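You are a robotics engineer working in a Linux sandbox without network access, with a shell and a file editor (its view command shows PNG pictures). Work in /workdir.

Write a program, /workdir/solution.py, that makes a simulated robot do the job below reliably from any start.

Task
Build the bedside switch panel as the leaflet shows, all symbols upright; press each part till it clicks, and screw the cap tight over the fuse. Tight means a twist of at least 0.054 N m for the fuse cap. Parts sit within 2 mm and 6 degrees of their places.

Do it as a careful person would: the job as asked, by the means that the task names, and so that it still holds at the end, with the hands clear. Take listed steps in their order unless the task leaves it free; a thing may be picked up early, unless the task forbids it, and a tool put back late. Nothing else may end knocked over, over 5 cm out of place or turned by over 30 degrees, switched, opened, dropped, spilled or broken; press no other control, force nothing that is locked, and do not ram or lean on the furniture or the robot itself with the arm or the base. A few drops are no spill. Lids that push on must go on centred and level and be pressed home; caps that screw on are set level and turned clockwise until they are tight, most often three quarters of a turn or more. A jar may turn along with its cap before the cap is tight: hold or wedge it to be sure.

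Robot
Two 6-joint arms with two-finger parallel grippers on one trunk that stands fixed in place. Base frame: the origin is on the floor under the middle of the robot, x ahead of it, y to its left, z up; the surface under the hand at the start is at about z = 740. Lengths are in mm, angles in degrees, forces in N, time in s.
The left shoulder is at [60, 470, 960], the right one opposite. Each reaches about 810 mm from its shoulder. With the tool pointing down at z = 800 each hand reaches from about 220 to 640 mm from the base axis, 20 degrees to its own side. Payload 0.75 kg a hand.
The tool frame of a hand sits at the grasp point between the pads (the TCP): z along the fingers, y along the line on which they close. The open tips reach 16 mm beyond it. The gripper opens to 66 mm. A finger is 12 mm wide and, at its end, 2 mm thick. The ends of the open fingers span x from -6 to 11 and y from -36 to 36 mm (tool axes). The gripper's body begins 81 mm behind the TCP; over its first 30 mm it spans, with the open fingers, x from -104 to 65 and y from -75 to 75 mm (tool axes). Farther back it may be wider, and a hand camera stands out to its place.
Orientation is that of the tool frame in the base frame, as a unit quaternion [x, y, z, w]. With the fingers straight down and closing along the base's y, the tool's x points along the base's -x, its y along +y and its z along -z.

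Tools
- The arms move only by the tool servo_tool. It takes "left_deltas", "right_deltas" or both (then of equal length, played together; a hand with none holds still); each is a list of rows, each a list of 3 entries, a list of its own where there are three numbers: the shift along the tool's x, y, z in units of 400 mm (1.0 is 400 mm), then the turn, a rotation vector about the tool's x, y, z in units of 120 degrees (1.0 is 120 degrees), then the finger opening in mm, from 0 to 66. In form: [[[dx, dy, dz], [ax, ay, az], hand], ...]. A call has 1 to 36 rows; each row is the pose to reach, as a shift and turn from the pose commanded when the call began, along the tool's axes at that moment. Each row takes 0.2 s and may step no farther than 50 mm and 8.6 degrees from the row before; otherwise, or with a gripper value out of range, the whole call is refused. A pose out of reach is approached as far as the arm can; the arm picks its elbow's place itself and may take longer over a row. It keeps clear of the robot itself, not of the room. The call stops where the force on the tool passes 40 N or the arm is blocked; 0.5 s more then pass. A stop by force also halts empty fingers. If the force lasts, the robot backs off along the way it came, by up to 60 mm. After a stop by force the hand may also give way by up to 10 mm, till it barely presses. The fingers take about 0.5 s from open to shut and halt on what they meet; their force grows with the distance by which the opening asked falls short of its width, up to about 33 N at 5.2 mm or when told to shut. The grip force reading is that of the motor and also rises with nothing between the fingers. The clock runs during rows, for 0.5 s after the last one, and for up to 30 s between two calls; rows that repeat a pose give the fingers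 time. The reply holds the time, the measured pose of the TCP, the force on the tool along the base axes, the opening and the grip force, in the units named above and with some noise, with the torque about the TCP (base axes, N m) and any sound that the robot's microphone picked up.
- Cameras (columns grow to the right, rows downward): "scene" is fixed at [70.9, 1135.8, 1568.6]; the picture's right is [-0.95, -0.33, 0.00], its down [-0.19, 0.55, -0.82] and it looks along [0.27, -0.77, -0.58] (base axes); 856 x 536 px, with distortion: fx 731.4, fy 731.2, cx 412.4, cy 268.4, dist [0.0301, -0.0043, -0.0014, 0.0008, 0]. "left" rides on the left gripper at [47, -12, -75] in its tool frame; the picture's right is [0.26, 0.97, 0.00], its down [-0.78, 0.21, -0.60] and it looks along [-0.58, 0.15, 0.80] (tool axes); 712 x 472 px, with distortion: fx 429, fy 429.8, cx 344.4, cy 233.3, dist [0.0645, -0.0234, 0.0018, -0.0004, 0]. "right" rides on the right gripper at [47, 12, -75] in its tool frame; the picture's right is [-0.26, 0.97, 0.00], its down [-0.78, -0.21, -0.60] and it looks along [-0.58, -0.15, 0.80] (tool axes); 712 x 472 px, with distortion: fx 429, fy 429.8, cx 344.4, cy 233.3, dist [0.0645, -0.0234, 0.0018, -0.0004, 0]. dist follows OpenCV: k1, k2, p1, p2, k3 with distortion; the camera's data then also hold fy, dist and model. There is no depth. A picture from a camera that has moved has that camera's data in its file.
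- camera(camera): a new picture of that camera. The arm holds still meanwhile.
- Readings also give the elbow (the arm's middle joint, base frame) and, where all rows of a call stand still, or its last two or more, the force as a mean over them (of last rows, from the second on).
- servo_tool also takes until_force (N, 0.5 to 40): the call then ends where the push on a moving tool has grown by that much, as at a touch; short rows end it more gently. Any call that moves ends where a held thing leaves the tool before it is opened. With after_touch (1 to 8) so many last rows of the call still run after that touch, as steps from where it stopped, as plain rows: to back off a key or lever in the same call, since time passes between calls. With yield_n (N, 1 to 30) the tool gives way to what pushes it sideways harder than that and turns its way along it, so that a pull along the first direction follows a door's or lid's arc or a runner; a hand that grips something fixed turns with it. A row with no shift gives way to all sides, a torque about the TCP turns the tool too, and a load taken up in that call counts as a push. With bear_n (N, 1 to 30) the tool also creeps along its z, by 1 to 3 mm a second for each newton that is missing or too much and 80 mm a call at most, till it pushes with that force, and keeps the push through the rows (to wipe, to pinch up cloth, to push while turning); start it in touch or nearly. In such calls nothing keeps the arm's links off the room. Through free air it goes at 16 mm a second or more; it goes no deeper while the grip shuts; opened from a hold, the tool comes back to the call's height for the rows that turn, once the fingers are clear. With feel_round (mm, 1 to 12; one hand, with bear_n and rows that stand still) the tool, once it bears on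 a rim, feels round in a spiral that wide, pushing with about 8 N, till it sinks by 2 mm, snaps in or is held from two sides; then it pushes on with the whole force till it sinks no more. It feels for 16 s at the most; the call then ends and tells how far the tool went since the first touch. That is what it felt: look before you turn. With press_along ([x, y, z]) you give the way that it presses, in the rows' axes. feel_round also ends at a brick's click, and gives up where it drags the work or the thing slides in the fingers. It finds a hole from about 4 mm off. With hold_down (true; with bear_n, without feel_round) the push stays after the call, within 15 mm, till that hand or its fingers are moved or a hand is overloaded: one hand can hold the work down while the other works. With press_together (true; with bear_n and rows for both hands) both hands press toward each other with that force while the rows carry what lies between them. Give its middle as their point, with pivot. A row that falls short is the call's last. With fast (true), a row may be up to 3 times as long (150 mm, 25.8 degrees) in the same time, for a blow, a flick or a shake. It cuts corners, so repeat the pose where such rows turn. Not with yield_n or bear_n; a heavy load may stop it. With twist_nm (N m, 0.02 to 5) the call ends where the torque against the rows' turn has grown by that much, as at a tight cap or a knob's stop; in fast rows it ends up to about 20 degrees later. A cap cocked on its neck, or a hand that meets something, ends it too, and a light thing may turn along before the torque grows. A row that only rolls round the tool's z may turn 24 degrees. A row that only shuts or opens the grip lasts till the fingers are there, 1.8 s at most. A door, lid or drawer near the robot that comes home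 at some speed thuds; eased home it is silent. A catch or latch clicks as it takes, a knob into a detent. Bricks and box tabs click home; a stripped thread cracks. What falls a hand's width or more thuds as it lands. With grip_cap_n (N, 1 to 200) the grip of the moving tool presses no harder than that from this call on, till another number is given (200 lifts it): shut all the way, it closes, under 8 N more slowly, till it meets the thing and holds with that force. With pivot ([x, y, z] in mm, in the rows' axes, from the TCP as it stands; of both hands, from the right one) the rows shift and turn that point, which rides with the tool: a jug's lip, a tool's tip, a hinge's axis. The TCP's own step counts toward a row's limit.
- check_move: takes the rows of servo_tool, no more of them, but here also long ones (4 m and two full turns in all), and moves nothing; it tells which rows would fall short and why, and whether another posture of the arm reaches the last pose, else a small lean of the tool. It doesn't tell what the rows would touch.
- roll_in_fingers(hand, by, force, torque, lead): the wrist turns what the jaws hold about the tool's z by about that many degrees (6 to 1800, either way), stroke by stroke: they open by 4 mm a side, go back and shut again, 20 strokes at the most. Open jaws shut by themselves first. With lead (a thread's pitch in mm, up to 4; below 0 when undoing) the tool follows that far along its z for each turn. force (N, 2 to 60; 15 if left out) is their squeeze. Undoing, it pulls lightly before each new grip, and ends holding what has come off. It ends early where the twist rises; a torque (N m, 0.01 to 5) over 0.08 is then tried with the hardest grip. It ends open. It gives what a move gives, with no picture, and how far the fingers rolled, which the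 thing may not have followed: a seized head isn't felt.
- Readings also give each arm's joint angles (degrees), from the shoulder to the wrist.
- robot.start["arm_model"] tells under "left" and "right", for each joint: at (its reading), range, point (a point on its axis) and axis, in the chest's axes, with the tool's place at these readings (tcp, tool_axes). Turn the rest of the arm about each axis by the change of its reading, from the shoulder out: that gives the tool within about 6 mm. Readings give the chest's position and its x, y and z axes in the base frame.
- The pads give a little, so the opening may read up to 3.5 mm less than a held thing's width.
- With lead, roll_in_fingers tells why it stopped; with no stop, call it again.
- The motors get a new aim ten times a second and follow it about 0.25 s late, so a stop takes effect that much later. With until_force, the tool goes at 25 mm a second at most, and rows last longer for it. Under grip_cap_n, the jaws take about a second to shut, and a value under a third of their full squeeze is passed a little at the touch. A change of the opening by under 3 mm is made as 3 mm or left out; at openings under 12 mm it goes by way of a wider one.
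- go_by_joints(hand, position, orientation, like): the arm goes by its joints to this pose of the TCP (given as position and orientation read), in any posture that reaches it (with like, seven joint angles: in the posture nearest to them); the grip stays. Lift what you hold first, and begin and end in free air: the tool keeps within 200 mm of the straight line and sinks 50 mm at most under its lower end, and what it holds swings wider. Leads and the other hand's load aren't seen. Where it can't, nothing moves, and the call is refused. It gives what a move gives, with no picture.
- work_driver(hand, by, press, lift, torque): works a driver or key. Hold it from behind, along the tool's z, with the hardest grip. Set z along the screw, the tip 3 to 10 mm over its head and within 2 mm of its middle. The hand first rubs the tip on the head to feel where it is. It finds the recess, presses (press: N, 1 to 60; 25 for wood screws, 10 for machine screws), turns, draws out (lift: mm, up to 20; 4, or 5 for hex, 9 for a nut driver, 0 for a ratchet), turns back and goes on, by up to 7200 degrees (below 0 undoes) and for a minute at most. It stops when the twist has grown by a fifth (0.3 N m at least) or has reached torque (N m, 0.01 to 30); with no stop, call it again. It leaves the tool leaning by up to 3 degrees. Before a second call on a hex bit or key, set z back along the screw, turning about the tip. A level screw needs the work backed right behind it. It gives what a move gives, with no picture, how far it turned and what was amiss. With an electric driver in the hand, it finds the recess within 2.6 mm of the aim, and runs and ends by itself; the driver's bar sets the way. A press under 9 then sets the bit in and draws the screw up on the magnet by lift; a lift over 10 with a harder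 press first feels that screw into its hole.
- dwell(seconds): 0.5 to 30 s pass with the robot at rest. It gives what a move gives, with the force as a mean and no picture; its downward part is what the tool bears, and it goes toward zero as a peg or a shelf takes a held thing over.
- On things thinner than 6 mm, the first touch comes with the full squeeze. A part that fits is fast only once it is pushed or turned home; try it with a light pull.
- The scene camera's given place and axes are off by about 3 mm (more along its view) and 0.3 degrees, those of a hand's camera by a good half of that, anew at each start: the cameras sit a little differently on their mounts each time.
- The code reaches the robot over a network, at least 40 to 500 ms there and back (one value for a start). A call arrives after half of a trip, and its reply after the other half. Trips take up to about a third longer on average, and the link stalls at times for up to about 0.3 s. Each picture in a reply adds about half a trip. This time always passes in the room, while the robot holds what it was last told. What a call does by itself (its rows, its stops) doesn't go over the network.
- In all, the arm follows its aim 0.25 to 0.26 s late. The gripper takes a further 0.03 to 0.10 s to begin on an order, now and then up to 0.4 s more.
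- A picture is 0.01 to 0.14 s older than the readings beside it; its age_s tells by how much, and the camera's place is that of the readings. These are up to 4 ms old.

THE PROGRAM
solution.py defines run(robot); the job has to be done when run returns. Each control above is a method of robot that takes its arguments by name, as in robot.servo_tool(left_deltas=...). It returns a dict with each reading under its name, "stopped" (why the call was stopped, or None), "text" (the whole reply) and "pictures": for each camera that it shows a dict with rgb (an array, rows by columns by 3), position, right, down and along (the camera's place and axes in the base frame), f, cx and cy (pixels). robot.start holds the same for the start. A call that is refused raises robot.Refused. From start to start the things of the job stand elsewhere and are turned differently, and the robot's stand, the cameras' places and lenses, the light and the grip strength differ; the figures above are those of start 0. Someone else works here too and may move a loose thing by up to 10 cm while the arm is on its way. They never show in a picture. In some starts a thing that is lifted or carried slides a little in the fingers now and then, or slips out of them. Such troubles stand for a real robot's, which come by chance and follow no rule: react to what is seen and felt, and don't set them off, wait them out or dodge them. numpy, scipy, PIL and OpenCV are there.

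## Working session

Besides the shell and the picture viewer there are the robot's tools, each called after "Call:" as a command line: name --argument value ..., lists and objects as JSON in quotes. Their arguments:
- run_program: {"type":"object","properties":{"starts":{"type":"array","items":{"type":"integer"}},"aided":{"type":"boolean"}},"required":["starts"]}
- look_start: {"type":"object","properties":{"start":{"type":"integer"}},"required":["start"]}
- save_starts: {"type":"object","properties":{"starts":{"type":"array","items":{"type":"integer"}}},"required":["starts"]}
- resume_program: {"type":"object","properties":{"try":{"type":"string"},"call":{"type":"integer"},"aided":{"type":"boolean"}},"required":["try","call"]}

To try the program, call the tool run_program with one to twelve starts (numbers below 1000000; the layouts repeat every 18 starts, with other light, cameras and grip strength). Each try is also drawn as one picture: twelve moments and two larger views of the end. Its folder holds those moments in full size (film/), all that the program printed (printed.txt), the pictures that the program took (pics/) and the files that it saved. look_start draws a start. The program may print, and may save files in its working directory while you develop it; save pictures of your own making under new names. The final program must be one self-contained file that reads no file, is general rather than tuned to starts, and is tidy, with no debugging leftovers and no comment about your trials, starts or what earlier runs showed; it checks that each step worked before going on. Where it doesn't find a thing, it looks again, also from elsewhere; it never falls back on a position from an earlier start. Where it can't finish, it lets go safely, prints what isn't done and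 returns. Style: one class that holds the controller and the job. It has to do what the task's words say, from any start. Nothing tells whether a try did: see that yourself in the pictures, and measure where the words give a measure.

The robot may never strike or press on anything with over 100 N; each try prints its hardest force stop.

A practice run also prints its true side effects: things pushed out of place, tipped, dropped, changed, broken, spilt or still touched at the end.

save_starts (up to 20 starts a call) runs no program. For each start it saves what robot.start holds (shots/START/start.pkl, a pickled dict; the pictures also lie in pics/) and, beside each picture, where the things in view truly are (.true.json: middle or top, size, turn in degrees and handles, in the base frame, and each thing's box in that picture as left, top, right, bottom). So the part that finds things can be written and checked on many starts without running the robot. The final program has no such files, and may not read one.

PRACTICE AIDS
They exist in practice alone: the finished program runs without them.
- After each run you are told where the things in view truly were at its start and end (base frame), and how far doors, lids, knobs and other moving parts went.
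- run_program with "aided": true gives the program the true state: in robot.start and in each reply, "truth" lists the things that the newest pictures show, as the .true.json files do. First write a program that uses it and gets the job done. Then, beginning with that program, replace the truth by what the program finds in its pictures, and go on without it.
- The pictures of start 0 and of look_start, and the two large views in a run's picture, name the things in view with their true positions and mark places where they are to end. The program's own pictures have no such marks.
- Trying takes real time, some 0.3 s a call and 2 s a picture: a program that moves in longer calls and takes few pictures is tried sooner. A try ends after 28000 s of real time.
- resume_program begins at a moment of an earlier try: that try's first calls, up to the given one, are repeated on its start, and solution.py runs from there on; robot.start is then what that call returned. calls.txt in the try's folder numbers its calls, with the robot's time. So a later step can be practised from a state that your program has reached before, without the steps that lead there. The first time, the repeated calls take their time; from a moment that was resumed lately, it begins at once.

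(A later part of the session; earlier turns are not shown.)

```bash
cd /workdir && cat src/l_job.py
```

```text
    # ------------------------------------------------------------ fitting the parts

    def see_panel(self, picture, part):
        """The panel's pose as a picture from near by has it, in which a part hides some of it."""
        fit = self.fit(self.panel, [picture], NEAR, others=[part], reach=7)
        if fit.count >= 60 and fit.share < 0.5:
            self.panel.checked = False
            raise Setback('the panel is not as it was')
        self.seen = fit.pose if fit.count >= 60 else self.panel.pose
        self.panel.pose = shift(*self.seen[:2, 3], TABLE) @ turn('z', heading(self.seen))
        return self.seen

    def miss(self, hand, tool):
        """How far the fingertips are from where they would be with the tool at this pose."""
        return ((self.tool(hand) - tool) @ [0, 0, TIP, 1])[:3]

    def choose_seat(self, hand):
        """The pose on the panel that suits the arm best for the held part; for the cap, one that leaves it a turn."""
        arm = self.arms[hand]
        seats = self.seats(arm.held, np.eye(4))
        poses = self.panel.pose @ seats @ arm.grip
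        q = self.angles(hand, poses)
        way = abs(q[:, 5] - 120 * SIDE[hand]) / 50 if arm.held.kind == 'cap' else abs(q - arm.q).sum(-1) / 1000
        cost = np.nan_to_num(self.effort(hand, poses) + way, nan=np.inf, posinf=np.inf)
        if not np.isfinite(cost.min()):
            raise Setback('its seat is out of reach')
        return seats[cost.argmin()]

    def sink(self, hand, tool):
        """Lowers the held part gently to a pose, wiggling it if it catches. False if it stays above."""
        self.slide(hand, tool, step=1.5, push=0)
        for across in (4, 4 if self.arms[hand].held.kind in ROUND else 6):
            if self.miss(hand, tool)[2] > 2.7:
                self.wiggle(hand, tool, 6, across)
        return self.miss(hand, tool)[2] <= 2.7

    def enter(self, hand, seat):
        """Lowers the held part into its seat, anew if it catches. Gives the tool's pose for the seat."""
        arm = self.arms[hand]
        hover, stages, depths = STAGES.get(arm.held.kind, STAGES['module'])
        self.travel(hand, shift(z=hover) @ self.panel.pose @ seat @ arm.grip)
        inward = unit((shoulder(hand) - centre(arm.held)) * [1, 1, 0])
        for near, aside in AIMS:
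            picture = self.check_hold(hand)
            tool = self.see_panel(picture, arm.held) @ seat @ arm.grip
            aim = shift(*(near * inward + aside * np.cross(Z, inward))) @ tool
            if all(self.settle(hand, shift(z=height) @ aim, 0.6, 3, step=4) and self.miss(hand, aim)[2] < height + 3
                   for height in stages) and all(self.sink(hand, shift(z=height) @ aim) for height in depths):
                return shift(*self.miss(hand, tool)[:2] / 2) @ tool
            self.slide(hand, shift(z=hover - self.miss(hand, aim)[2]) @ self.tool(hand), step=10)
        raise Setback('it does not go in')

    def press(self, hand, tool, limit, rise=5):
        """Presses down toward a pose, harder and harder up to a force, till something clicks. Gives the gap left."""
        arm, snaps = self.arms[hand], self.snaps
        for push in range(2, 60, rise):
            if not self.slide(hand, tool, push=-push * Z, step=4):
                return self.miss(hand, tool)[2]
            if self.snaps > snaps or not 0.4 * push - 4 < arm.force[2] < limit:
                break
        gap = self.miss(hand, tool)[2]
        self.follow(hand, [arm.q] * 4, push=-np.linspace(0.7 * push, 1, 4)[:, None] * Z)
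        return gap

    def press_on(self, hand, point, limit=40, rise=5):
        """Presses on a point of the panel with the fingers shut. Gives how far above it they ended."""
        bearings, leans = (grid.ravel() for grid in np.meshgrid(np.arange(0, 360, 15), (0, -12, 12, 25)))
        poses = shift(z=7 * np.sin(np.radians(abs(leans)))) @ tool_at(apply(self.seen, point)[0], bearings, leans)
        cost = self.effort(hand, poses) + abs(self.angles(hand, poses) - self.arms[hand].q).sum(-1) / 300
        if not np.isfinite(cost).any():
            raise Setback('that is out of reach')
        tool, snaps = poses[np.nanargmin(cost + abs(leans) / 20)], self.snaps
        self.travel(hand, shift(z=26) @ tool, 0)
        self.settle(hand, shift(z=14) @ tool, 1.2, 2, step=7)
        self.slide(hand, tool, step=3, push=-2 * Z)
        for across in (4, 6, 8):
            if self.miss(hand, tool)[2] > 6:
                self.wiggle(hand, shift(z=5) @ tool, 5, across)
        gap = self.miss(hand, tool)[2]
        if gap <= 6 and self.snaps == snaps:
            gap = self.press(hand, tool, limit, rise)
        self.slide(hand, shift(z=35) @ tool, step=15)
        return gap

    def press_home(self, hand, thing, tries):
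        """Presses on a part that stands in its seat till something clicks."""
        snaps, top = self.snaps, thing.shape.corners[:, 2].max() - 1.6 * (thing.kind in ROCKERS)
        for x, rise in ((0, 5), (0, 13), (45, 13), (-45, 13), (0, 22))[:tries]:
            point = apply(thing.seat, np.array([x * (thing.kind in PLATES), 0, top]))[0]
            if self.press_on(hand, point, 40, rise) > 6 or self.snaps > snaps:
                break

    def loose(self):
        """How many of the fitted parts have sprung loose again."""
        return sum(part.fitted and part.kind not in ('fuse', 'cap') for part in self.parts) + self.pops - self.snaps

    def secure(self):
        """Presses on the fitted parts in turn, the likeliest first, till none is loose."""
        fitted = [part for part in self.parts if part.fitted]
        for thing in fitted[-1:] + fitted[:1] + fitted[-2:0:-1]:
            above = [part for part in fitted if norm(part.seat[:2, 3] - thing.seat[:2, 3]) < 1][-1]
            if self.loose() > 0 and above.kind != 'fuse':
                self.press_home(self.nearer_hand((self.panel.pose @ thing.seat)[:3, 3]), above, 2)

    def rolls(self, hand, tool, way):
        """Poses in which the tool goes round the cap's neck as far as the wrist can; way 1 is clockwise."""
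        neck = (self.panel.pose @ self.part('cap').seat)[:3, 3]
        poses = shift(*neck) @ turn('z', -way * np.arange(6, 300, 6)) @ shift(*-neck) @ tool
        return poses[np.minimum.accumulate(np.minimum(self.room(hand, poses) + 4,
                                                      150 - abs(self.angles(hand, poses)[:, 5]))
                                           + 20 * (np.arange(len(poses)) < 3)) > 0]

    def take_cap_anew(self, hand, way):
        """Lets go of the cap on its neck, turns the wrist against the way and takes the cap again."""
        cap = self.part('cap')
        self.fingers(hand, 34)
        for stage in ('turn', 'centre'):
            panel = self.see_panel(self.snap(hand), cap)
            tool = tool_at((panel @ cap.seat)[:3, 3] + 8 * Z, heading(self.tool(hand)))
            cap.pose = self.panel.pose @ cap.seat
            self.settle(hand, tool, 0.6, 3, step=5)
            if stage == 'turn':
                self.follow(hand, self.angles(hand, np.vstack([tool[None], self.rolls(hand, tool, -way)])))
        if self.fingers(hand, 0) < 10:
            cap.fallen, cap.checked = True, False
            self.release(hand, 66)
            raise Setback('it is not on its neck')
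        return tool

    def turn_cap(self, hand, tool, way, most):
        """Turns the cap on its neck by so many degrees, or till it stands firm against two grips running.
        Gives the angle."""
        arm, twists, firm = self.arms[hand], [], 0
        for _ in range(12):
            poses, width, begun = self.rolls(hand, tool, way), arm.width, len(twists)
            for k in range(0, len(poses) - 1, 2):
                pair = shift(z=-way * k / 40) @ poses[k:k + 2]
                free = self.follow(hand, self.angles(hand, pair), push=-3 * Z) and arm.width > width - 1.5
                twists.append(way * arm.twist)
                if not free or len(twists) > max(8, begun + 2) and np.mean(twists[-3:]) > np.median(twists) + 0.06:
                    firm += 1
                    break
                if 12 * len(twists) > most:
                    return most
            else:
                firm = 0
            if firm == 2:
                break
            tool = self.take_cap_anew(hand, way)
        return 12 * len(twists)

    def screw(self, hand, tool):
        """Screws the cap, which stands on its neck, tight, and feels whether it has come down."""
        arm = self.arms[hand]
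        cap, arm.held = arm.held, None
        angle = self.turn_cap(hand, shift(z=3.8) @ tool, 1, 1500)
        self.release(hand, 30)
        cap.pose = self.panel.pose @ cap.seat
        if abs(self.press_on(hand, apply(cap.seat, 19 * Z)[0], 5)) > 2.2:
            self.slide(hand, shift(z=-45) @ self.tool(hand), 34, step=6)
            self.turn_cap(hand, self.take_cap_anew(hand, -1), -1, angle % 1500 + 30)
            arm.held, arm.hold, arm.grip = cap, arm.width, inv(shift(z=4) @ cap.pose) @ self.tool(hand)
            raise Setback('it does not take the thread')

    def insert(self, thing, hand):
        """Fits the held part."""
        arm, seat, snaps = self.arms[hand], self.choose_seat(hand), self.snaps
        tool = self.enter(hand, seat)
        if thing.kind == 'cap':
            self.screw(hand, tool)
        elif thing.kind == 'fuse':
            self.release(hand, arm.width + 9)
        else:
            if self.snaps == snaps and thing.kind != 'cover' and norm(arm.grip[:2, 3]) < 50:
                self.press(hand, tool, 22)
            self.release(hand, arm.width + 9)
            thing.pose = self.panel.pose @ seat
            if self.snaps == snaps:
                self.press_home(hand, thing, 5)
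            if self.snaps == snaps:
                thing.checked = False
                raise Setback('it does not click')
        self.join(thing, seat)

    def join(self, thing, seat):
        """From now on the part is one with the panel."""
        thing.fitted = True
        added = [(colour, apply(seat, solid)) for colour, solid in thing.shape.solids]
        self.panel.shape = make_shape(*self.panel.shape.solids, *added, step=4)

    def install(self, thing):
        """Takes a part from where it lies to its seat, changing the grip on the table as often as need be."""
        for other in self.parts:
            lost = other.pose is None or other.fallen and not other.checked
            if lost and (other is thing or thing.kind in PLATES and not other.fitted):
                self.relocate(other)
        for other in self.others(thing) if thing.kind in PLATES else []:
            if other.shape.radius < 50 and inside(centre(other), thing, 5):
                self.set_aside(other)
        for _ in range(5):
            plan = self.take(thing, lambda: self.plan(thing))
            if plan.spot is None:
                return self.insert(thing, plan.hand)
            self.put(plan.hand, plan.spot)
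        raise Setback('no grip leads to its seat')

    # ------------------------------------------------------------ the job

    def prepare(self):
        """Surveys the table, calibrates both arms on the big parts and finds the small ones."""
        big = [self.panel, self.part('frame'), self.part('cover')]
        pictures = self.survey('right') + self.survey('left')
        for thing in big:
            found = self.search(thing, pictures, (380, 700, -560, 560))
            if not found:
                raise Setback(f'the {thing.kind} is not to be seen')
            thing.pose = found[0][1]
        self.calibrate_by(pictures, big, rough=True)
        for hand, plate in (('left', big[1]), ('right', big[2])):
            pictures += self.views(hand, centre(plate), 235, ((-75, -10), (-25, 15), (25, -30), (75, -10)))
            pictures += self.views(hand, centre(self.panel), 270, ((0, -10),))
        for _ in range(2):
            good, share = self.calibrate_by(pictures, big)
        if share < 0.75 or min(sum(sighting.hand == hand for sighting in good) for hand in SIDE) < 6:
            raise Setback('the pictures do not agree')
        self.brim = self.find_brim(pictures)
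        self.find(self.part('fuse'), pictures, AREA)
        self.share_out(pictures)
        for thing, picture in product(self.parts, pictures):
            if thing.kind in WIDE and thing.pose is not None and not thing.known:
                self.read_face(thing, picture)
        for thing in self.parts:
            thing.known = thing.checked = False
        for thing in big:
            thing.checked = True
        for kind in ('knob', 'cap'):
            self.track_down(self.part(kind), pictures, AREA)
        self.carve(pictures)
        self.keep(good)

    def attempt(self, what, step, *arguments, tries=7):
        """Does a step, starting it again after a setback. False if it never worked."""
        for self.setbacks in range(tries):
            try:
                self.recover()
                step(*arguments)
                return True
            except (Setback, ValueError, self.robot.Refused) as setback:
                self.report(what, setback)
        return False

    @staticmethod
    def report(what, setback):
        print(f'{what}: {setback}')

    def recover(self):
        """Makes sure of the panel's place and empties the hands."""
        if self.moored and not self.panel.checked:
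            self.relocate(self.panel)
        for hand, arm in self.arms.items():
            if arm.held:
                self.put_away(hand)
        if self.blocked:
            self.make_room(self.blocked)

    def retire(self):
        for hand in SIDE:
            self.park(hand)

    def run(self):
        ready = bool(self.sightings) or self.attempt('survey', self.prepare, tries=3)
        ready = ready and (self.moored or self.attempt('base', self.bring_base))
        for thing in self.parts:
            pops = self.pops
            ready = ready and (thing.fitted or self.attempt(thing.kind, self.install, thing))
            if self.pops > pops:
                self.attempt('a part that sprang loose', self.secure, tries=2)
        self.attempt('clearing the hands', self.retire, tries=3)
        left = [thing.kind for thing in self.parts if not thing.fitted]
        if left:
            print('Not fitted: ' + ', '.join(left))
        if self.loose() > 0:
            print('A part sprang loose and did not click again.')
        elif not left:
            print('The panel is built.')


def run(robot):
    PanelBuilder(robot).run()
```

```bash
cd /workdir && cat src/b_shapes.py src/d_0init.py src/d_motion.py
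```

```text
# ---------------------------------------------------------------- shapes: unions of convex solids


def outline(width, length, corner=0.0, at=(0, 0)):
    """Corners of a rectangle, cut off by this much."""
    return [(at[0] + sx * (width / 2 - dx), at[1] + sy * (length / 2 - dy))
            for sx in (-1, 1) for sy in (-1, 1) for dx, dy in {(corner, 0), (0, corner)}]


def circle(radius, at=(0, 0)):
    angle = np.arange(12) * np.pi / 6
    return np.add(at, 1.02 * radius * np.c_[np.cos(angle), np.sin(angle)])


def prism(points, *levels):
    return np.array([(x, y, z) for x, y in points for z in levels], float)


def box(x, y, z):
    return prism([(a, b) for a in x for b in y], *z)


def walls(width, length, corner, inner_x, inner_y, z):
    """Four solids round a rectangular hole."""
    outer = outline(width, length, corner)
    ends = [[p for p in outer if p[0] * s > 0] + [(s * inner_x, -length / 2), (s * inner_x, length / 2)]
            for s in (-1, 1)]
    return [prism(end, *z) for end in ends] + \
           [box((-inner_x, inner_x), (s * inner_y, s * length / 2), z) for s in (-1, 1)]


def make_shape(*groups, step=2.5):
    """A shape from (colour, solid, ...) groups: its planes, its corners and points along its edges."""
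    solids = [(colour, solid) for colour, *members in groups for solid in members]
    planes, edges = np.tile([0, 0, 1e-6, -1.0], (len(solids), 14, 1)), []
    for k, (_, corners) in enumerate(solids):
        hull = ConvexHull(corners)
        own = hull.equations[np.unique(hull.equations.round(3), axis=0, return_index=True)[1]]
        planes[k, :len(own)] = own
        for i, j in zip(*np.nonzero(hull.neighbors > np.arange(len(hull.simplices))[:, None])):
            first, second = hull.equations[[i, hull.neighbors[i, j]], :3]
            start, end = corners[np.delete(hull.simplices[i], j)]
            if first @ second < 0.999 and norm(end - start) > 1.2:
                count = max(1, int(norm(end - start) / step))
                edges += [(start + (end - start) * (n + 0.5) / count, (end - start) / norm(end - start), first, second)
                          for n in range(count)]
    points, along, first, second = np.moveaxis(np.array(edges), 1, 0)
    filled = sum(depth_in(planes, points + 0.2 * (a * first + b * second)) > 0.001 for a, b in ((1, -1), (-1, 1), (1, 1)))
    keep = filled % 2 == 0  # an outer or an inner edge, not a mere joint between two solids
    corners = np.vstack([solid for _, solid in solids])
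    return Record(solids=solids, planes=planes, corners=corners, middle=(corners.min(0) + corners.max(0)) / 2,
                  radius=norm(np.ptp(corners, axis=0)) / 2, points=points[keep], along=along[keep],
                  faces=np.stack([first, second], 1)[keep])


def depth_in(planes, points):
    """How deep the points lie in the solids; below zero about how far outside."""
    return -(points @ planes[:, :, :3].reshape(-1, 3).T + planes[:, :, 3].ravel()) \
        .reshape(len(points), len(planes), -1).max(2).min(1)


def cast(planes, origins, ways, shrink=0.0):
    """How far each ray runs till it enters each solid (inf if it does not)."""
    height = np.einsum('spk,nk->nsp', planes[..., :3], origins) + planes[..., 3] + shrink
    rate = np.einsum('spk,nk->nsp', planes[..., :3], ways) + 1e-9
    enter = np.where(rate < 0, -height / rate, 0).max(2)
    leave = np.where(rate > 0, -height / rate, np.inf).min(2)
    return np.where(enter < leave, enter, np.inf)


PITCH, ROW, FACE = 22.5, 35.0, 30.8
BASE_SWING = 120.0  # about how far from its middle the table's friction holds the base


def module_shape(width, colour, *extra):
    body = np.vstack([prism(outline(width - 6.3, 36.2), 0), prism(outline(width - 2.5, 40), 2.5, 21)])
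    return make_shape(('dark', body), (colour, prism(outline(width, 44.8), 21, FACE)), *extra)


def switch_shape(colour):
    rocker = np.vstack([prism(outline(19.7, 41.8), FACE), box((-9.85, 9.85), [-20.9], [FACE + 3.9]),
                        box((-9.85, 9.85), [20.9], [FACE + 0.7])])
    return module_shape(21.8, colour, (colour, rocker))


def frame_shape():
    z = (5, 10.6)
    bars = [box((s * (x - 1), s * (x + 1)), (s * 14.5, s * 55.5), z) for s in (-1, 1) for x in (-45, -22.5, 0, 22.5)]
    arrow = prism([(-12, -58.5), (12, -58.5), (0, -72)], 10.6, 10.9)
    lips = [box((-60, 60), (s * 65, s * 67), (0, 5)) for s in (-1, 1)]
    return make_shape(('slate', *walls(198, 148, 3, 66.5, 55.5, z), box((-66.5, 66.5), (-14.5, 14.5), z), *bars, *lips),
                      ('yellow', arrow), step=5)


def cover_shape():
    return make_shape(('gold', *walls(206, 156, 4, 68.5, 58.25, (4, 9.6)), box((-68.5, 68.5), (-11.75, 11.75), (4, 9.6)),
                       *walls(206, 156, 4, 99, 75, (0, 4))), step=4)


def base_shape():
    gland = apply(shift(0, -74, 31) @ turn('x', 90), prism(circle(11), 0, 13))
    return make_shape(('brown', prism(outline(216, 172, 2), 0, 15.5)), ('black', gland),
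                      ('cream', *walls(198, 148, 3, 95, 70, (15.5, 52)), box((-95, 95), (-70, 70), (15.5, 19))), step=6)


SHAPES = {
    'base': base_shape(), 'frame': frame_shape(), 'cover': cover_shape(),
    'block': make_shape(('wood', prism(outline(64, 112), 0, 10)), step=5),
    'light': switch_shape('white'), 'lamp': switch_shape('grey'), 'cooling': switch_shape('blue'),
    'privacy': switch_shape('red'), 'housekeeping': switch_shape('green'),
    'charger': module_shape(21.8, 'sooty'), 'socket': module_shape(44.5, 'white'),
    'holder': module_shape(21.8, 'yellow', ('yellow', prism(circle(5.5), FACE, 36))),
    'regulator': module_shape(44.5, 'white', ('white', prism(circle(3), FACE, 42))),
    'knob': make_shape(('steel', prism(circle(11.5), 0, 15)), step=1.5),
    'cap': make_shape(('black', prism(circle(8.6), 0, 19)), step=1.5),
    'fuse': make_shape(('steel', prism(circle(2.5), 0, 25)), step=1.2),
}

ROCKERS = ('light', 'lamp', 'cooling', 'privacy', 'housekeeping')
NARROW = ROCKERS + ('charger', 'holder')
WIDE, ROUND, PLATES = ('socket', 'regulator'), ('knob', 'cap', 'fuse'), ('frame', 'cover')
MODULES, FLOORS = NARROW + WIDE, PLATES + ('block',)
SMALL = MODULES + ('knob', 'cap')


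def new_thing(kind, seat=None, pose=None):
    """pose: where it is believed to be; checked: seen from near by; known: its face has been read."""
    return Record(kind=kind, shape=SHAPES[kind], seat=seat, pose=pose, checked=False, known=False, fallen=False,
                  fitted=False)


def centre(thing):
    return apply(thing.pose, thing.shape.middle)[0]


def resting(shape, tilt):
    """The pose in which a shape, tilted so, lies on a level top, centred over the origin."""
    return shift(*-apply(tilt, shape.middle)[0, :2], -apply(tilt, shape.corners)[:, 2].min()) @ tilt


def symmetries(thing):
    """The turns that leave a small part's outline as it is."""
    if thing.kind in ROUND:
        return shift(*thing.shape.middle) @ turn('y', np.array([0, 180])) @ shift(*-thing.shape.middle)
    return turn('z', np.arange(0, 360, 90 if thing.kind in WIDE else 180))


def rests(thing, odd=False):
    """The ways in which a thing may be lying; odd adds those after a fall."""
    tilts = [np.eye(4)]
    if thing.kind in NARROW + ('knob', 'cap') or odd and thing.kind in WIDE + ROUND:
        tilts.append(turn('y', -90 if thing.kind in ROUND else -86))
    if odd and thing.kind in MODULES:
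        tilts += [turn('x', 86), turn('x', 180)]
    if thing.kind == 'knob':
        tilts.append(turn('y', -35))
    return [resting(thing.shape, tilt) for tilt in tilts]


def top_view(shape, pose, xs, ys):
    """Height and solid number of a shape's top over a grid; the height is -inf beside it."""
    origins = np.stack(np.meshgrid(xs, ys, [2000.0], indexing='ij'), -1).reshape(-1, 3)
    hits = cast(shape.planes, apply(inv(pose), origins), np.tile(-pose[2, :3], (len(origins), 1)))
    return (2000 - hits.min(1)).reshape(len(xs), -1), hits.argmin(1).reshape(len(xs), -1)


def overlap(first, second):
    """Whether two things would share their room."""
    return any(depth_in(b.shape.planes, apply(inv(b.pose) @ a.pose, (a.shape.middle + a.shape.corners) / 2)).max() > 0
               for a, b in ((first, second), (second, first)) if a.shape.radius < 2.5 * b.shape.radius)


def inside(point, thing, margin):
    """Whether a point lies over the outline of a level thing."""
    return (abs(apply(inv(thing.pose), point)[0, :2]) < thing.shape.corners[:, :2].max(0) + margin).all()


# Bars by which the plates can be held: their turn, distance from the middle, width, places along them, greatest lean.
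WINDOWS = (-33.75, -11.25, 11.25, 33.75)
BARS = {'frame': [(0, 0, 29, WINDOWS, 24), (0, 64.75, 18.5, WINDOWS, 24), (90, 82.75, 32.5, (-30, 30), 36)],
        'cover': [(0, 0, 23.5, WINDOWS, 36), (0, 68.1, 19.75, WINDOWS, 36), (90, 85.75, 34.5, (-26, 26), 36)]}


def grips(kind):
    """Ways to hold a part: the tool's pose on it, the width between the fingers, and whether it can be fitted so."""
    ways = []
    if kind == 'base':
        for side, along, bearing, lean in product(range(4), range(-78, 79, 13), (0, 180), (0, -18, 18, 33)):
            if abs(along) < (80, 55)[side % 2] and (side or abs(along) > 25):
                tip = [along, (-72, -97)[side % 2], 38]
                ways.append((turn('z', 90 * side) @ tool_at(tip, bearing, lean), 4, False))
    elif kind in PLATES:
        for spin, across, width, alongs, steepest in BARS[kind]:
            for side, along, bearing, lean in product((1, -1)[:1 + (across > 0)], alongs, (0, 180), range(-36, 37, 12)):
                tip = [along, side * across, (4.5 if kind == 'frame' else 5.8) + max(0, abs(lean) - 12) / 12]
                if abs(lean) <= steepest:
                    ways.append((turn('z', spin) @ tool_at(tip, bearing, lean), width, abs(lean) < 30))
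    elif kind in MODULES:
        for spin, tilt, bearing in product((0, 90), (0, 10, 20, 30, 41, 46, 65, 86, 110, 135, 180), (0, 180)):
            for sign in (1, -1)[:1 + (0 < tilt < 180)]:
                height, beyond = (26 + tilt / 12, 2) if tilt <= 30 else (26, 3 if tilt % 90 < 60 else 5)
                pose = shift(z=height) @ turn('z', spin) @ turn('y', sign * tilt) @ tool_at(-beyond * Z, bearing)
                ways.append((pose, 21.8 if spin and kind in NARROW else 44.8, not spin and tilt <= 30))
    else:
        width, _, length = np.ptp(SHAPES[kind].corners, axis=0) / [1.02, 1, 1]
        height, steepest = {'knob': (8.5, 25), 'cap': (11, 0), 'fuse': (21, 49)}[kind]
        for spin, tilt, beyond in product(range(0, 360, 30), (0, 12, 25, 41, 49, 68, 90, 131, 139, 180), (4, 1.5)):
            for sign in (1, -1)[:1 + (0 < tilt < 180)]:
                pose = shift(z=height if tilt <= 90 else length - height) @ turn('z', spin) @ turn('y', sign * tilt)
                ways.append((pose @ tool_at(-beyond * Z, 0), width, tilt <= steepest and (beyond > 2 or tilt > 40)))
        for bearing in (90, 270):
            ways.append((shift(z=length / 2) @ turn('y', 90) @ tool_at(-Z, bearing), length, False))
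    poses, widths, fits = map(np.array, zip(*ways))
    hidden = (poses[:, 2, 0] + 0.4).clip(0) * 3 * (kind == 'fuse')  # it shows best to a camera that is leant down
    return Record(poses=poses, widths=widths, fits=fits, hidden=hidden)


# ---------------------------------------------------------------- the leaflet


def slot(column, row, above=0.0):
    return shift((column - 2.5) * PITCH, row * ROW, 36.6 + above)


LEAFLET = [('frame', shift(z=47)), ('light', slot(0, 1)), ('light', slot(1, 1)), ('lamp', slot(2, 1)),
           ('cooling', slot(3, 1)), ('regulator', slot(4.5, 1)), ('socket', slot(0.5, -1)), ('charger', slot(2, -1)),
           ('privacy', slot(3, -1)), ('housekeeping', slot(4, -1)), ('holder', slot(5, -1)), ('cover', shift(z=53.6)),
           ('fuse', slot(5, -1, 22)), ('cap', slot(5, -1, 31.7)), ('knob', slot(4.5, 1, 32))]

# Heights over its seat: at which a part is looked at, at which it is lined up, and to which it must then sink.
STAGES = {'frame': (22, [9], [1]), 'module': (44, [37, 24], [17, 10]), 'cover': (28, [19, 14], [11]),
          'fuse': (24, [17], [11, 8.5, 6, 3]), 'cap': (26, [18, 8], [4]), 'knob': (24, [14], [6, 2])}
# Where it is aimed, try by try: toward the shoulder, since a touch drives the hand outward, and across that.
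AIMS = [(1, 0), (1, 0), (2, 0), (0, 0), (1, 1), (1, -1), (2.5, 1), (2.5, -1)]

# What tells a part and which way is up: how its marks stand out in tone, their radius, and their places.
DARKER, LIGHTER, YELLOWER = -Z, Z, -Y
MARKS = {'light': (YELLOWER, 3, [(0, 7.8, 32.4)]), 'lamp': (DARKER, 3, [(0, 10, 32.4)]),
         'cooling': (LIGHTER, 3, [(0, 7.3, 32.4)]), 'privacy': (LIGHTER, 5.5, [(0, 7.5, 32.4)]),
         'housekeeping': (LIGHTER, 5, [(0, 7.5, 32.4)]), 'charger': (LIGHTER, 3, [(0, 11.5, FACE)]),
         'holder': (DARKER, 2.5, [(0, -15.5, FACE)]),
         'socket': (DARKER, 2.2, [(0, 12.5, FACE), (-9.6, -9, FACE), (9.6, -9, FACE)]),
         'regulator': (DARKER, 1.5, [(0, 17.9, FACE), (13.7, 11.5, FACE), (17.6, -3.1, FACE)]),
         'knob': (DARKER, 2.5, [(0, 0, 0)]), 'cap': (DARKER, 3.5, [(0, 0, 0)])}


class PanelBuilder:
    """Controller and job."""

    def __init__(self, robot):
        self.robot, self.random = robot, np.random.default_rng(0)
        self.snaps = self.pops = 0  # how often a part was heard to click home and to spring loose
        self.arms = {hand: Record(errors=np.zeros(16), opening=66.0, held=None, parked=False, barred=[])
                     for hand in SIDE}
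        self.note(robot.start)
        for hand, arm in self.arms.items():
            arm.mount = inv(arm.read) @ given_camera(robot.start['pictures'][hand])
            self.lose_aim(hand)
        self.panel, self.block = new_thing('base'), new_thing('block')
        self.parts = [new_thing(kind, seat) for kind, seat in LEAFLET]
        self.things = [self.panel, self.block, *self.parts]
        self.clutter = stamp([]) + 80  # how high unknown things may stand
        self.mat = stamp([]) > 0  # where things may be put down
        self.brim = np.inf  # the y from which on the table may be pale
        self.lane = stamp([]) > 0  # what has to stay free for the base to pass
        self.sightings = []  # of big parts, on which the arms are calibrated
        self.moored = False  # whether the base has come to where it is worked on
        self.setbacks = 0  # in the present step; the more there were, the more its plans vary
        self.blocked = None  # a part for which no grip was free
        self.seen = None  # the panel's pose as the working arm last saw it, that arm's errors included
        self.berth = None  # where the panel is to go, till it is there

    def part(self, kind):
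        return next(thing for thing in self.things if thing.kind == kind)

    # ------------------------------------------------------------ moving

    def note(self, reply):
        """Takes in the readings of a reply."""
        self.reply = reply
        sounds = ' '.join(re.findall('heard: .*', reply['text']))
        self.snaps += sounds.count('snap') + sounds.count('click')
        self.pops += sounds.count('pop')
        for hand, arm in self.arms.items():
            pose = shift(*reply[hand + '_position'])
            pose[:3, :3] = Rotation.from_quat(reply[hand + '_orientation']).as_matrix()
            arm.read, arm.q = pose, inverse(hand, pose)
            arm.width, arm.force = reply[hand + '_gripper_width'], np.array(reply[hand + '_contact_force'])
            arm.twist = -pose[:3, 2] @ reply[hand + '_wrist_torque']
            if arm.held:
                arm.held.pose = self.tool(hand) @ inv(arm.grip)

    @staticmethod
    def other(hand):
        return 'left' if hand == 'right' else 'right'

    def tool(self, hand):
        arm = self.arms[hand]
        return true_tool(hand, arm.errors, arm.q)

    def angles(self, hand, pose):
        return read_angles(hand, self.arms[hand].errors, pose)

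    def send(self, hand, aims, opening=None, **options):
        """Plays aims (poses as the robot reads them) in rows that it accepts. False if it was stopped."""
        arm = self.arms[hand]
        arm.opening = arm.opening if opening is None else float(opening)
        poses = []
        for last, aim in zip([arm.aim] + aims, aims):
            poses += list(line(last, aim, 48, 8.3))
        while poses:
            now, poses = poses[:36], poses[36:]
            steps = to_vector(inv(arm.aim) @ np.array(now))
            rows = [[(step[:3] / 400).tolist(), (step[3:] / 120).tolist(), arm.opening] for step in steps]
            self.note(self.robot.servo_tool(**{hand + '_deltas': rows}, **options))
            arm.aim = now[-1]
            short = re.findall(r'out of reach.*?row (\d+)', self.reply['text'])
            arm.barred += [inverse(hand, now[int(row) - 1]) for row in short]
            halted = self.reply['stopped'] or short
            if halted:
                self.lose_aim(hand)
            if arm.held and arm.width < 0.6 * arm.hold - 0.5:
                arm.held.fallen, arm.held.checked, arm.held = True, False, None
                raise Setback('it slipped out of the fingers')
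            if halted:
                return False
        return True

    def lose_aim(self, hand):
        """After a stop the robot's aim is about where the arm stands; the next moves will tell better."""
        arm = self.arms[hand]
        arm.aim, arm.doubt = arm.read, 1.0

    def follow(self, hand, path, opening=None, push=None, **options):
        """Moves through joint angles, leading each joint by its lag and by what it takes to push with some force."""
        arm = self.arms[hand]
        aims, before, q, way = [], arm.q, arm.q, 0
        for goal, force in zip(path, np.broadcast_to(0 if push is None else push, (len(path), 3))):
            sag, band = joint_lag(goal)
            way = np.clip(way + (goal - q) / 0.12, -1, 1)
            aims.append(forward(hand, goal + sag + band * way + JOINT_GIVE * (levers(hand, goal) @ force)))
            q = goal
        if not self.send(hand, aims, opening, **options):
            return False
        if push is not None:
            arm.doubt = 1.0
        elif abs(arm.force[2]) < 12:
            aim = inverse(hand, arm.aim)
            gap = arm.q - (np.clip(before, aim - sag - band, aim - sag + band) if len(path) == 1 else q)
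            arm.aim = forward(hand, aim + (arm.doubt if abs(gap).max() < 1 else 0.9) * gap)
            arm.doubt = max(0.3, arm.doubt * 0.65)
        return True

    def wiggle(self, hand, pose, down, across):
        """Pushes down at a pose while a sideways force goes round twice and dies away."""
        angles, sizes = np.arange(16) * np.pi / 4, across * np.interp(range(16), (0, 2, 10, 15), (0, 1, 1, 0))
        forces = np.c_[sizes * np.cos(angles), sizes * np.sin(angles), np.full(16, -down)]
        return self.follow(hand, [self.angles(hand, pose)] * 16, push=forces)

    def slide(self, hand, pose, opening=None, step=25, **options):
        """Moves the tool straight to a true pose."""
        path = self.angles(hand, line(self.tool(hand), pose, step))
        if np.isnan(path).any():
            raise Setback('that is out of reach')
        return self.follow(hand, path, opening, **options)

    def travel(self, hand, pose, opening=None, parking=False):
        """Takes the tool to a true pose, over all that stands between, and no higher than need be."""
        arm, start = self.arms[hand], self.tool(hand)
        if not parking and not self.arms[self.other(hand)].parked:
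            self.park(self.other(hand))
        arm.parked, heights, opening = parking, self.terrain(arm.held).wide, None if arm.held else opening
        points = [BODY_POINTS, finger_points(arm.width), finger_points(arm.opening if opening is None else opening)]
        points = np.vstack(points + ([apply(inv(arm.grip), foot_points(arm.held.shape))] if arm.held else []))
        mid = between(start, pose, 0.5)[:3, 3]
        inward = tool_at(shoulder(hand) + 400 * unit((mid - shoulder(hand)) * [1, 1, 0]) - 60 * Z, 180)
        for via, level in product(([], [inward]), TABLE + np.arange(0, 200, 15)):
            stops = [shift(z=max(0, level - end[2, 3])) @ end for end in [start, *via, pose]]
            way = np.vstack([self.sweep(hand, *pair) for pair in zip(stops, stops[1:])])
            if (self.room(hand, way) > -4).all() and lowest(way, points, heights).min() > 4:
                break
        else:
            raise Setback('there is no free way')
        path = [line(start, stops[0], 20), way, line(stops[-1], pose, 15)]
        path = [leg for leg, last in zip(path, (start, None, stops[-1])) if last is None or apart(last, leg[-1])[0] > 1]
        if not self.follow(hand, self.angles(hand, np.vstack(path)), opening):
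            raise Setback('the arm was stopped on its way')

    def sweep(self, hand, start, goal):
        """Poses from one to another with all joints turning evenly and the height changing evenly."""
        ends, errors = self.angles(hand, np.array([start, goal])), self.arms[hand].errors
        if np.isnan(ends).any():
            return goal[None] * np.nan
        way = forward(hand, np.linspace(*ends, 21))
        distance, angle = apart(way[:-1], way[1:])
        count = int(20 * max(distance.max() / 36, angle.max() / 7.6)) + 2
        way = true_tool(hand, errors, np.linspace(*ends, count))
        way[:, 2, 3] = np.linspace(start[2, 3], goal[2, 3], count)
        return way[1:]

    def park(self, hand):
        """Takes a hand out of the way of the other."""
        self.travel(hand, tool_at([330, SIDE[hand] * 520, 980], 180), 66, parking=True)

    def settle(self, hand, pose, within=1.0, tries=4, **options):
        """Slides to a pose and corrects till the fingertips are that near it."""
        for _ in range(tries):
            if not self.slide(hand, pose, **options):
                return False
            miss = (self.tool(hand) - pose) @ [0, 0, TIP, 1]
            if norm(miss[:3] * [1, 1, 0.7]) < within:
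                break
        return True

    def fingers(self, hand, opening, **options):
        """Sets the fingers and waits for them."""
        self.send(hand, [self.arms[hand].aim] * 3, opening, **options)
        return self.arms[hand].width
```

```bash
cd /workdir && cat src/k_handle.py src/j_plan.py; cat s1.py
```

```text
    # ------------------------------------------------------------ handling

    def observe(self, thing, pictures):
        """Updates a thing's pose from pictures taken near it. False if it isn't there."""
        if thing.kind == 'fuse' and not thing.fallen:
            return self.observe(self.block, pictures) and self.find_fuse(pictures)
        fit = self.fit_near(thing, pictures, thing.pose)
        enough = 0.68 if thing.shape.radius > 50 else 1 if not thing.checked else 0.52 if thing.kind in ROUND else 0.6
        if fit.count > 20 and fit.share > enough:
            thing.pose = fit.pose
        elif not self.find(thing, pictures, square(centre(thing), 20 + thing.shape.radius / 5), thing.fallen):
            if thing.kind not in MODULES or fit.count <= 20 or fit.share < 0.62:
                return False
            thing.pose = fit.pose  # a module all right, but of another colour
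        self.clutter[spread(stamp([thing]), 12) > 0] = 0
        thing.checked = True
        for picture in reversed(pictures):
            if thing.kind not in MARKS or self.read_face(thing, picture):
                break
        return True

    def nearer_hand(self, point):
        return min(SIDE, key=lambda hand: norm(point - shoulder(hand)) + 300 * bool(self.arms[hand].held))

    def inspect(self, thing, hand=None, turns=((-35, -10), (35, -20))):
        """Looks at a thing from near by."""
        pictures = self.views(hand or self.nearer_hand(centre(thing)), centre(thing), 150 + thing.shape.radius, turns)
        return bool(pictures) and self.observe(thing, pictures)

    def track_down(self, thing, pictures, region):
        """Looks from near by at the places that pictures suggest for a thing. False if it is at none of them."""
        if thing.kind == 'fuse' and not thing.fallen:
            return self.find(thing, pictures, region) and self.inspect(thing)
        tried = []
        for _, pose in self.trials(thing, pictures, region, thing.fallen, 0.5):
            if len(tried) < 4 and all(apart(pose, other)[0] > 25 for other in tried):
                tried.append(pose)
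                thing.pose, thing.known, thing.checked = pose, False, False
                if self.inspect(thing) and thing.pose is not None:
                    return True
        thing.pose = None
        return False

    def relocate(self, thing):
        """Looks for a thing round where it last was, then all over the table."""
        last, thing.pose, thing.checked = thing.pose, None, False
        if last is not None:
            point = np.r_[last[:2, 3], TABLE + 15]
            pictures = self.views(self.nearer_hand(point), point, 300, ((-45, -15), (0, -25), (45, -15)))
            if self.track_down(thing, pictures, square(point, 150)):
                return
        for skew in (25, -25):
            pictures = self.survey('left', skew) + self.survey('right', skew)
            if thing.kind in MODULES:
                self.share_out(pictures)
            if thing.pose is not None and self.inspect(thing) and thing.pose is not None \
                    or self.track_down(thing, pictures, AREA):
                return
        thing.pose = None
        raise Setback('it is nowhere to be seen')

    def peer(self, thing, hand, tool):
        """Takes the hand to where it sees what it is about to grip."""
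        target = tool[:3, 3] + 12 * tool[:3, 2]
        poses = np.array([shift(*target) @ shift(*-tool[:3, 3]) @ tool @ shift(x=back, z=-away)
                          for away in (72, 90, 110, 135) for back in (12, -5)])
        fine = np.isfinite(self.effort(hand, poses, 66, self.terrain(), 8))
        self.travel(hand, poses[fine.argmax()] if fine.any() else shift(z=55) @ tool, 66)
        return self.snap(hand)

    def take(self, thing, choose):
        """Grips a thing as a plan has it, after a last look. Gives the plan."""
        plan = choose()
        for _ in range(6):
            hand, tool = plan.hand, thing.pose @ plan.grip
            if not self.observe(thing, [self.peer(thing, hand, tool)]):
                self.relocate(thing)
                plan = choose()
                continue
            if thing.pose is None:
                self.relocate(thing)
            if any(np.greater(apart(tool, thing.pose @ plan.grip), (5, 4))):
                plan = choose()
            if thing.kind in MARKS and not thing.known and (plan.spot is None or thing.kind in ROUND):
                self.inspect(thing, hand, [(angle + self.random.uniform(-15, 15), 15) for angle in (-60, 0, 60)])
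                if thing.pose is None:
                    self.relocate(thing)
                plan = choose()
                continue
            distance, angle = apart(tool, thing.pose @ plan.grip)
            if plan.hand == hand and distance < 25 and angle < 32:
                break
        else:
            raise Setback('it could not be made out')
        arm, tool = self.arms[hand], thing.pose @ plan.grip
        self.settle(hand, shift(z=14) @ tool @ shift(z=-14), 1.2, 2, opening=min(plan.width + 15, 66))
        if self.settle(hand, tool, 1.0, 3, step=6) and abs(self.fingers(hand, 0) - plan.width + 1) < 3.5:
            arm.held, arm.hold, arm.grip = thing, arm.width, inv(thing.pose) @ self.tool(hand)
            arm.grip = arm.grip @ shift(y=(inv(arm.grip) @ plan.grip)[1, 3])
            return plan
        self.release(hand, plan.width + 15)
        thing.checked = False
        raise Setback('the fingers missed it')

    def release(self, hand, opening=None, lift=45):
        """Opens the fingers and lifts the hand."""
        arm = self.arms[hand]
        arm.held = None
        self.fingers(hand, min(66, arm.width + 12 if opening is None else opening))
        self.slide(hand, shift(z=lift) @ self.tool(hand), step=15)

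    def check_hold(self, hand):
        """Looks how the held part sits in the fingers. Gives the picture."""
        arm, picture = self.arms[hand], self.snap(hand)
        thing, tool = arm.held, self.tool(hand)
        fit = self.fit(thing, [picture], HELD, reach=7)
        if fit.share < 0.6:
            slips = [shift(x=x, z=z + 12) @ turn('y', angle) @ shift(z=-12)
                     for x, z, angle in product((-4, 0, 4), (0, 4), (-24, -12, 0, 12, 24))]
            fit = max([fit] + [self.fit(thing, [picture], HELD, tool @ slip @ inv(arm.grip)) for slip in slips],
                      key=lambda fit: fit.share)
        if fit.share > 0.45 and fit.count > 20:
            thing.pose, arm.grip = fit.pose, inv(fit.pose) @ tool
        return picture

    def put(self, hand, pose):
        """Sets the held part down at a pose on the table."""
        arm = self.arms[hand]
        thing = arm.held
        self.travel(hand, shift(z=22) @ pose @ arm.grip)
        self.check_hold(hand)
        tool = pose @ arm.grip
        tool[2, 3] += max(0, 0.5 - lowest(tool, finger_points(arm.width), stamp([])))
        self.settle(hand, shift(z=6) @ tool, 1.5, 2, step=10)
        self.slide(hand, tool, step=3)
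        thing.pose = shift(*(self.tool(hand) - tool)[:2, 3]) @ pose
        self.release(hand)

    def put_away(self, hand):
        """Sets the held part down wherever that can be done with the grip that it has."""
        arm = self.arms[hand]
        terrain = self.terrain(arm.held)
        poses, drawback = self.places(arm.held, terrain)
        ways = Record(poses=arm.grip[None], widths=np.array([arm.width]))
        cost = self.grip_efforts(arm.held, ways, poses, terrain)[list(SIDE).index(hand), :, 0] + drawback
        if not np.isfinite(cost).any():
            raise Setback('there is no place for it')
        self.put(hand, poses[cost.argmin()])

    def set_aside(self, thing):
        plan = self.take(thing, lambda: self.plan(thing, aside=True))
        self.put(plan.hand, plan.spot)

    def make_room(self, thing):
        """Looks more closely round a part for which no grip is free, and if need be sets a neighbour aside."""
        pictures = self.views(self.nearer_hand(centre(thing)), centre(thing), 220, ((-60, -10), (0, 10), (60, -10)))
        if not pictures or not self.observe(thing, pictures):
            self.relocate(thing)
        self.carve(pictures)
        try:
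            self.plan(thing)
        except Setback:
            near = [other for other in self.others(thing, thing.pose) if other.kind in SMALL]
            if near:
                self.set_aside(min(near, key=lambda other: norm(centre(other) - centre(thing))))
        self.blocked = None

    def plan_drag(self):
        """The grip on a wall of the base from which a straight pull, which lets it swing, ends nearest to its berth."""
        ways, terrain = grips('base'), self.terrain(self.panel)
        points = ways.poses[:, :3, 3] * [1, 1, 0]
        way = [np.tile(self.panel.pose, (len(points), 1, 1))]
        pull = (apply(self.berth, points) - apply(self.panel.pose, points)) / 24
        for _ in range(24):
            lever = np.einsum('nij,nj->ni', way[-1][:, :3, :3], points)
            swing = np.degrees(np.cross(lever, pull)[:, 2] / (BASE_SWING ** 2 + norm(lever, axis=1) ** 2))
            way.append(shift(*pull.T) @ way[-1] @ shift(*points.T) @ turn('z', swing) @ shift(*-points.T))
        way = np.array(way)
        tools = way @ ways.poses
        cost = apart(way[-1], self.berth)[1] / 5 + 0.1 * self.crossings(way[::4], terrain.heights > 0).sum(0)
        cost = cost + [self.effort(hand, tools[::12], 19, terrain).sum(0) for hand in SIDE] - self.poised(tools[0])
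        side, index = np.unravel_index(cost.argmin(), cost.shape)
        if not np.isfinite(cost.min()):
            raise Setback('no hand reaches the base')
        return Record(hand=list(SIDE)[side], grip=ways.poses[index], width=4, spot=way[1:, index])

    def clear_lane(self):
        """Sets aside the small parts that the base would run into."""
        for _ in self.parts:
            way = self.plan_drag().spot
            way = [Record(shape=self.panel.shape, pose=pose) for pose in (*way[::2], *line(way[-1], self.berth, 15, 5))]
            self.lane |= spread(stamp(way), 12) > 0
            blocking = [thing for thing in self.others(self.panel)
                        if thing.kind in SMALL and self.lane[stamp([thing]) > 0].any()]
            if not blocking:
                break
            self.set_aside(max(blocking, key=lambda thing: abs(centre(thing)[1])))

    def bring_base(self):
        """Pulls the base to where both hands can work on it."""
        if self.panel.pose is None:
            self.relocate(self.panel)
        if self.berth is None:
            self.berth = self.choose_berth()
        for _ in range(5):
            self.clear_lane()
            plan = self.take(self.panel, self.plan_drag)
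            hand, grip = plan.hand, self.arms[plan.hand].grip
            self.follow(hand, self.angles(hand, plan.spot @ grip))
            self.settle(hand, plan.spot[-1] @ grip, 3, 2)
            self.panel.pose, self.panel.checked = plan.spot[-1], False
            self.release(hand)
            if not self.inspect(self.panel, hand):
                self.relocate(self.panel)
            distance, angle = apart(self.panel.pose, self.berth)
            efforts = self.berth_efforts(np.array([self.panel.pose, self.berth]))
            if distance < 25 and angle < 15 and efforts[0] < efforts[1] + 1.5:
                break
        else:
            raise Setback('it does not come to its place')
        pictures = [picture for hand in (hand, self.other(hand)) for distance, angle, lean in PANEL_VIEWS
                    for picture in self.views(hand, centre(self.panel), distance, [(angle, lean)])]
        good, share = self.calibrate_by(pictures, [self.panel])
        if share < 0.6:
            raise Setback('the pictures of it do not agree')
        self.keep(good)
        self.berth, self.moored, self.lane[:] = None, True, False

    # ------------------------------------------------------------ planning

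    def seats(self, thing, panel):
        """The poses in which a part sits right on the panel."""
        spins = {'cover': (0, 180)}.get(thing.kind, range(0, 360, 15) if thing.kind in ROUND else (0,))
        return panel[..., None, :, :] @ thing.seat @ turn('z', np.array(spins))

    def fitting_efforts(self, thing, ways, panel):
        """The effort of fitting a part, for each hand and grip."""
        poses = self.seats(thing, panel)[..., None, :, :] @ ways.poses[ways.fits]
        efforts = np.full((2, *panel.shape[:-2], len(ways.fits)), np.inf)
        efforts[..., ways.fits] = [2 * self.effort(hand, poses).min(-2) for hand in SIDE]
        return efforts + ways.hidden

    def grip_efforts(self, thing, ways, poses, terrain):
        """The effort of taking or leaving a thing at each pose, for each hand and grip."""
        tools = poses[:, None] @ ways.poses
        level = abs(tools[..., 2, 1]) < 0.2
        openings = np.broadcast_to(np.minimum(ways.widths + 15, 66), level.shape)
        efforts = np.full((2, *level.shape), np.inf)
        efforts[:, level] = [1 + self.effort(hand, tools[level], openings[level], terrain) for hand in SIDE]
        return efforts + norm(ways.poses[:, :2, 3], axis=-1) / 40 * (thing.kind in PLATES)

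    def poised(self, tools):
        """What speaks for each hand and grip because the hand already hovers over it."""
        gaps = [apart(self.tool(hand), tools) for hand in SIDE]
        return np.array([0.4 * (distance < 150) * (angle < 25) for distance, angle in gaps])

    def places(self, thing, terrain):
        """Poses in which a thing can be put down on the mat, and what speaks against each."""
        blocked = (terrain.heights > 0) | ~self.mat | self.lane
        gaps = ndimage.distance_transform_edt(~blocked) * 2.5
        spots = np.array(list(product(np.arange(280, 660, 15), np.arange(-590, 600, 15), [TABLE])))
        spots = spots[gaps[cells(spots)] > np.ptp(thing.shape.corners, axis=0)[:2].min() / 2 + 12]
        goal = (self.panel.pose if self.berth is None else self.berth)[:3, 3]
        detour = (norm(spots - centre(thing), axis=1) + 0.5 * norm(spots - goal, axis=1)) / 600
        detour += 0.6 * np.exp(-(gaps[cells(spots)] - thing.shape.radius).clip(0) / 15)
        chosen = []
        for index in np.argsort(detour):
            if len(chosen) < 50 and all(norm(spots[index] - spots[k]) > 14 + len(chosen) for k in chosen):
                chosen.append(index)
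        tilts = [0] + {'knob': [-90, 90], 'cap': [-90, 90]}.get(thing.kind, [-86, 86] * (thing.kind in MODULES))
        turns = np.array([turn('z', yaw) @ resting(thing.shape, turn('y', tilt))
                          for yaw in range(0, 360, 20) for tilt in tilts])
        poses = (shift(*spots[chosen].T)[:, None] @ turns).reshape(-1, 4, 4)
        free = gaps[cells(apply(poses, foot_points(thing.shape)))].min(-1) > 10
        rolls = (abs(poses[:, 2, 2]) < 0.5) * (1.0 if thing.kind in ROUND else 0.1)
        return poses[free], (np.repeat(detour[chosen], len(turns)) + rolls)[free]

    def plan(self, thing, aside=False):
        """The next grip on a part, and where to put it down with it (None: it can be fitted with that grip)."""
        ways, terrain = grips(thing.kind), self.terrain(thing)
        if thing.kind in ROUND:
            thing.pose = thing.pose @ turn('z', np.degrees(np.arctan2(thing.pose[2, 1], thing.pose[2, 0])))
        taking = self.grip_efforts(thing, ways, thing.pose[None], terrain)[:, 0] - self.poised(thing.pose @ ways.poses)
        taking += np.random.default_rng(self.setbacks).uniform(0, 0.4 * self.setbacks, taking.shape)
        holding = self.fitting_efforts(thing, ways, self.panel.pose if self.berth is None else self.berth)
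        total, spot = taking + holding, None
        if aside or total.min() > 3.2:
            poses, drawback = self.places(thing, terrain)
            efforts = np.concatenate([self.grip_efforts(thing, ways, some, terrain)
                                      for some in np.array_split(poses, 12)], 1)
            for _ in range(3):
                onward = efforts + (drawback + (efforts + holding[:, None]).min((0, 2)).clip(max=30))[:, None]
                holding = np.minimum(holding, onward.min(1, initial=np.inf))
            if len(poses) and (aside or (taking + onward.min(1)).min() < total.min()):
                total, spot = taking + onward.min(1), poses[onward.argmin(1)]
        if not np.isfinite(total.min()) or aside and spot is None:
            self.blocked = thing
            raise Setback('there is no way to take it')
        side, way = np.unravel_index(total.argmin(), total.shape)
        return Record(hand=list(SIDE)[side], grip=ways.poses[way], width=ways.widths[way],
                      spot=None if spot is None else spot[side, way])

    def crossings(self, poses, blocked):
        """How many points round the foot of the base lie on the blocked part of a map, at each pose."""
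        foot = self.panel.shape.points[self.panel.shape.points[:, 2] < 1] * [1.08, 1.1, 1]
        return blocked[cells(apply(poses, foot))].sum(-1)

    def berth_efforts(self, berths):
        """The effort of fitting all parts with the base at each of these poses."""
        cost = np.zeros(len(berths))
        for thing in [thing for thing in self.parts if not thing.fitted]:
            ways = grips(thing.kind)
            ways.fits &= thing.kind not in ROUND or abs(ways.poses[:, 1, 1] - 1) < 1e-6
            ways.fits &= norm(ways.poses[:, :2, 3], axis=-1) < 50
            efforts = self.fitting_efforts(thing, ways, berths).min(-1)
            right = int(thing.kind == 'fuse' or thing.pose is not None and thing.pose[1, 3] < 0)
            cost += np.minimum(efforts[right], efforts[1 - right] + (30 if thing.kind in ('fuse', *PLATES) else 2.5))
        return cost

    def choose_berth(self):
        """A place for the base at which both arms reach all seats, with little in the way."""
        turned = wrap(-90 - heading(self.panel.pose)) * np.array([0, 0.5, 1])
        berths = np.array([shift(x, y, TABLE) @ turn('z', heading(self.panel.pose) + angle)
                           for x, y, angle in product(range(350, 460, 15), range(-60, 140, 15), turned)])
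        distance, angle = apart(self.panel.pose, berths)
        cost = self.berth_efforts(berths) + distance / 150 + angle / 40
        fixed = (self.clutter > 8) | ~self.mat | (stamp([t for t in self.others(None) if t.kind in FLOORS]) > 0)
        small = np.array([centre(thing) for thing in self.others(None) if thing.kind in SMALL])
        for index in np.nonzero(np.isfinite(cost))[0]:
            way = np.array([between(self.panel.pose, berths[index], share) for share in np.linspace(0.2, 1, 5)])
            swept = (abs(apply(inv(way), small.reshape(-1, 3))[..., :2]) < (140, 118)).all(-1).any(0)
            cost[index] += 0.7 * (self.crossings(way, fixed).sum() + swept.sum())
        return berths[cost.argmin()]

def trials(J,t,h,plan):
    a=J.arms[h]; seat=J.choose_seat(h); hover,stages,depths=STAGES[t.kind]; top=depths[0]
    def B(tool):
        J.wiggle(h,shift(z=J.miss(h,tool)[2]-0.5)@tool,2,4)
    def C(tool):
        lev=J.miss(h,tool)[2]-1.2; k=np.arange(30); r=np.interp(k,(0,4,22,29),(0.3,1.2,2.0,0.3)); an=k*np.pi/5
        J.follow(h,J.angles(h,shift(r*np.cos(an),r*np.sin(an),lev)@tool),push=0)
    def D(tool):
        J.send(h,[a.aim]*3,bear_n=5,feel_round=3,press_along=(-J.tool(h)[2,:3]).tolist()); J.lose_aim(h); LOG('   ',J.reply['text'].replace('\n',' | ')[:260])
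    def A(tool): J.wiggle(h,tool,6,4)
    J.travel(h,shift(z=hover)@J.panel.pose@seat@a.grip)
    for name,off in plan:
        pic=J.check_hold(h); tool=J.see_panel(pic,t)@seat@a.grip; inward=unit((shoulder(h)-centre(t))*[1,1,0])
        aim=shift(*(off[0]*inward+off[1]*np.cross(Z,inward)))@tool
        J.settle(h,shift(z=stages[-1])@aim,0.5,4,step=4); res='direct'
        for d in depths[:3]:
            g=shift(z=d)@aim; J.slide(h,g,step=1.5,push=0)
            if J.miss(h,g)[2]>2.7:
                if res!='direct': res='FAIL'; break
                f=a.force[2]; locals()[name](g); m=J.miss(h,g); res='found'; LOG('    after',name,m,a.force)
        LOG('RESULT',name,off,res,J.miss(h,tool))
        J.slide(h,shift(z=hover-J.miss(h,aim)[2])@J.tool(h),step=6)
def SCRIPT(J):
    t=J.part('fuse'); plan=J.take(t,lambda:J.plan(t))
    offs=[(0.7,0),(2.2,0),(0.7,1.5),(-0.8,0),(0.7,-1.5)]
    trials(J,t,plan.hand,[(n,o) for n in 'CBD' for o in offs])
```

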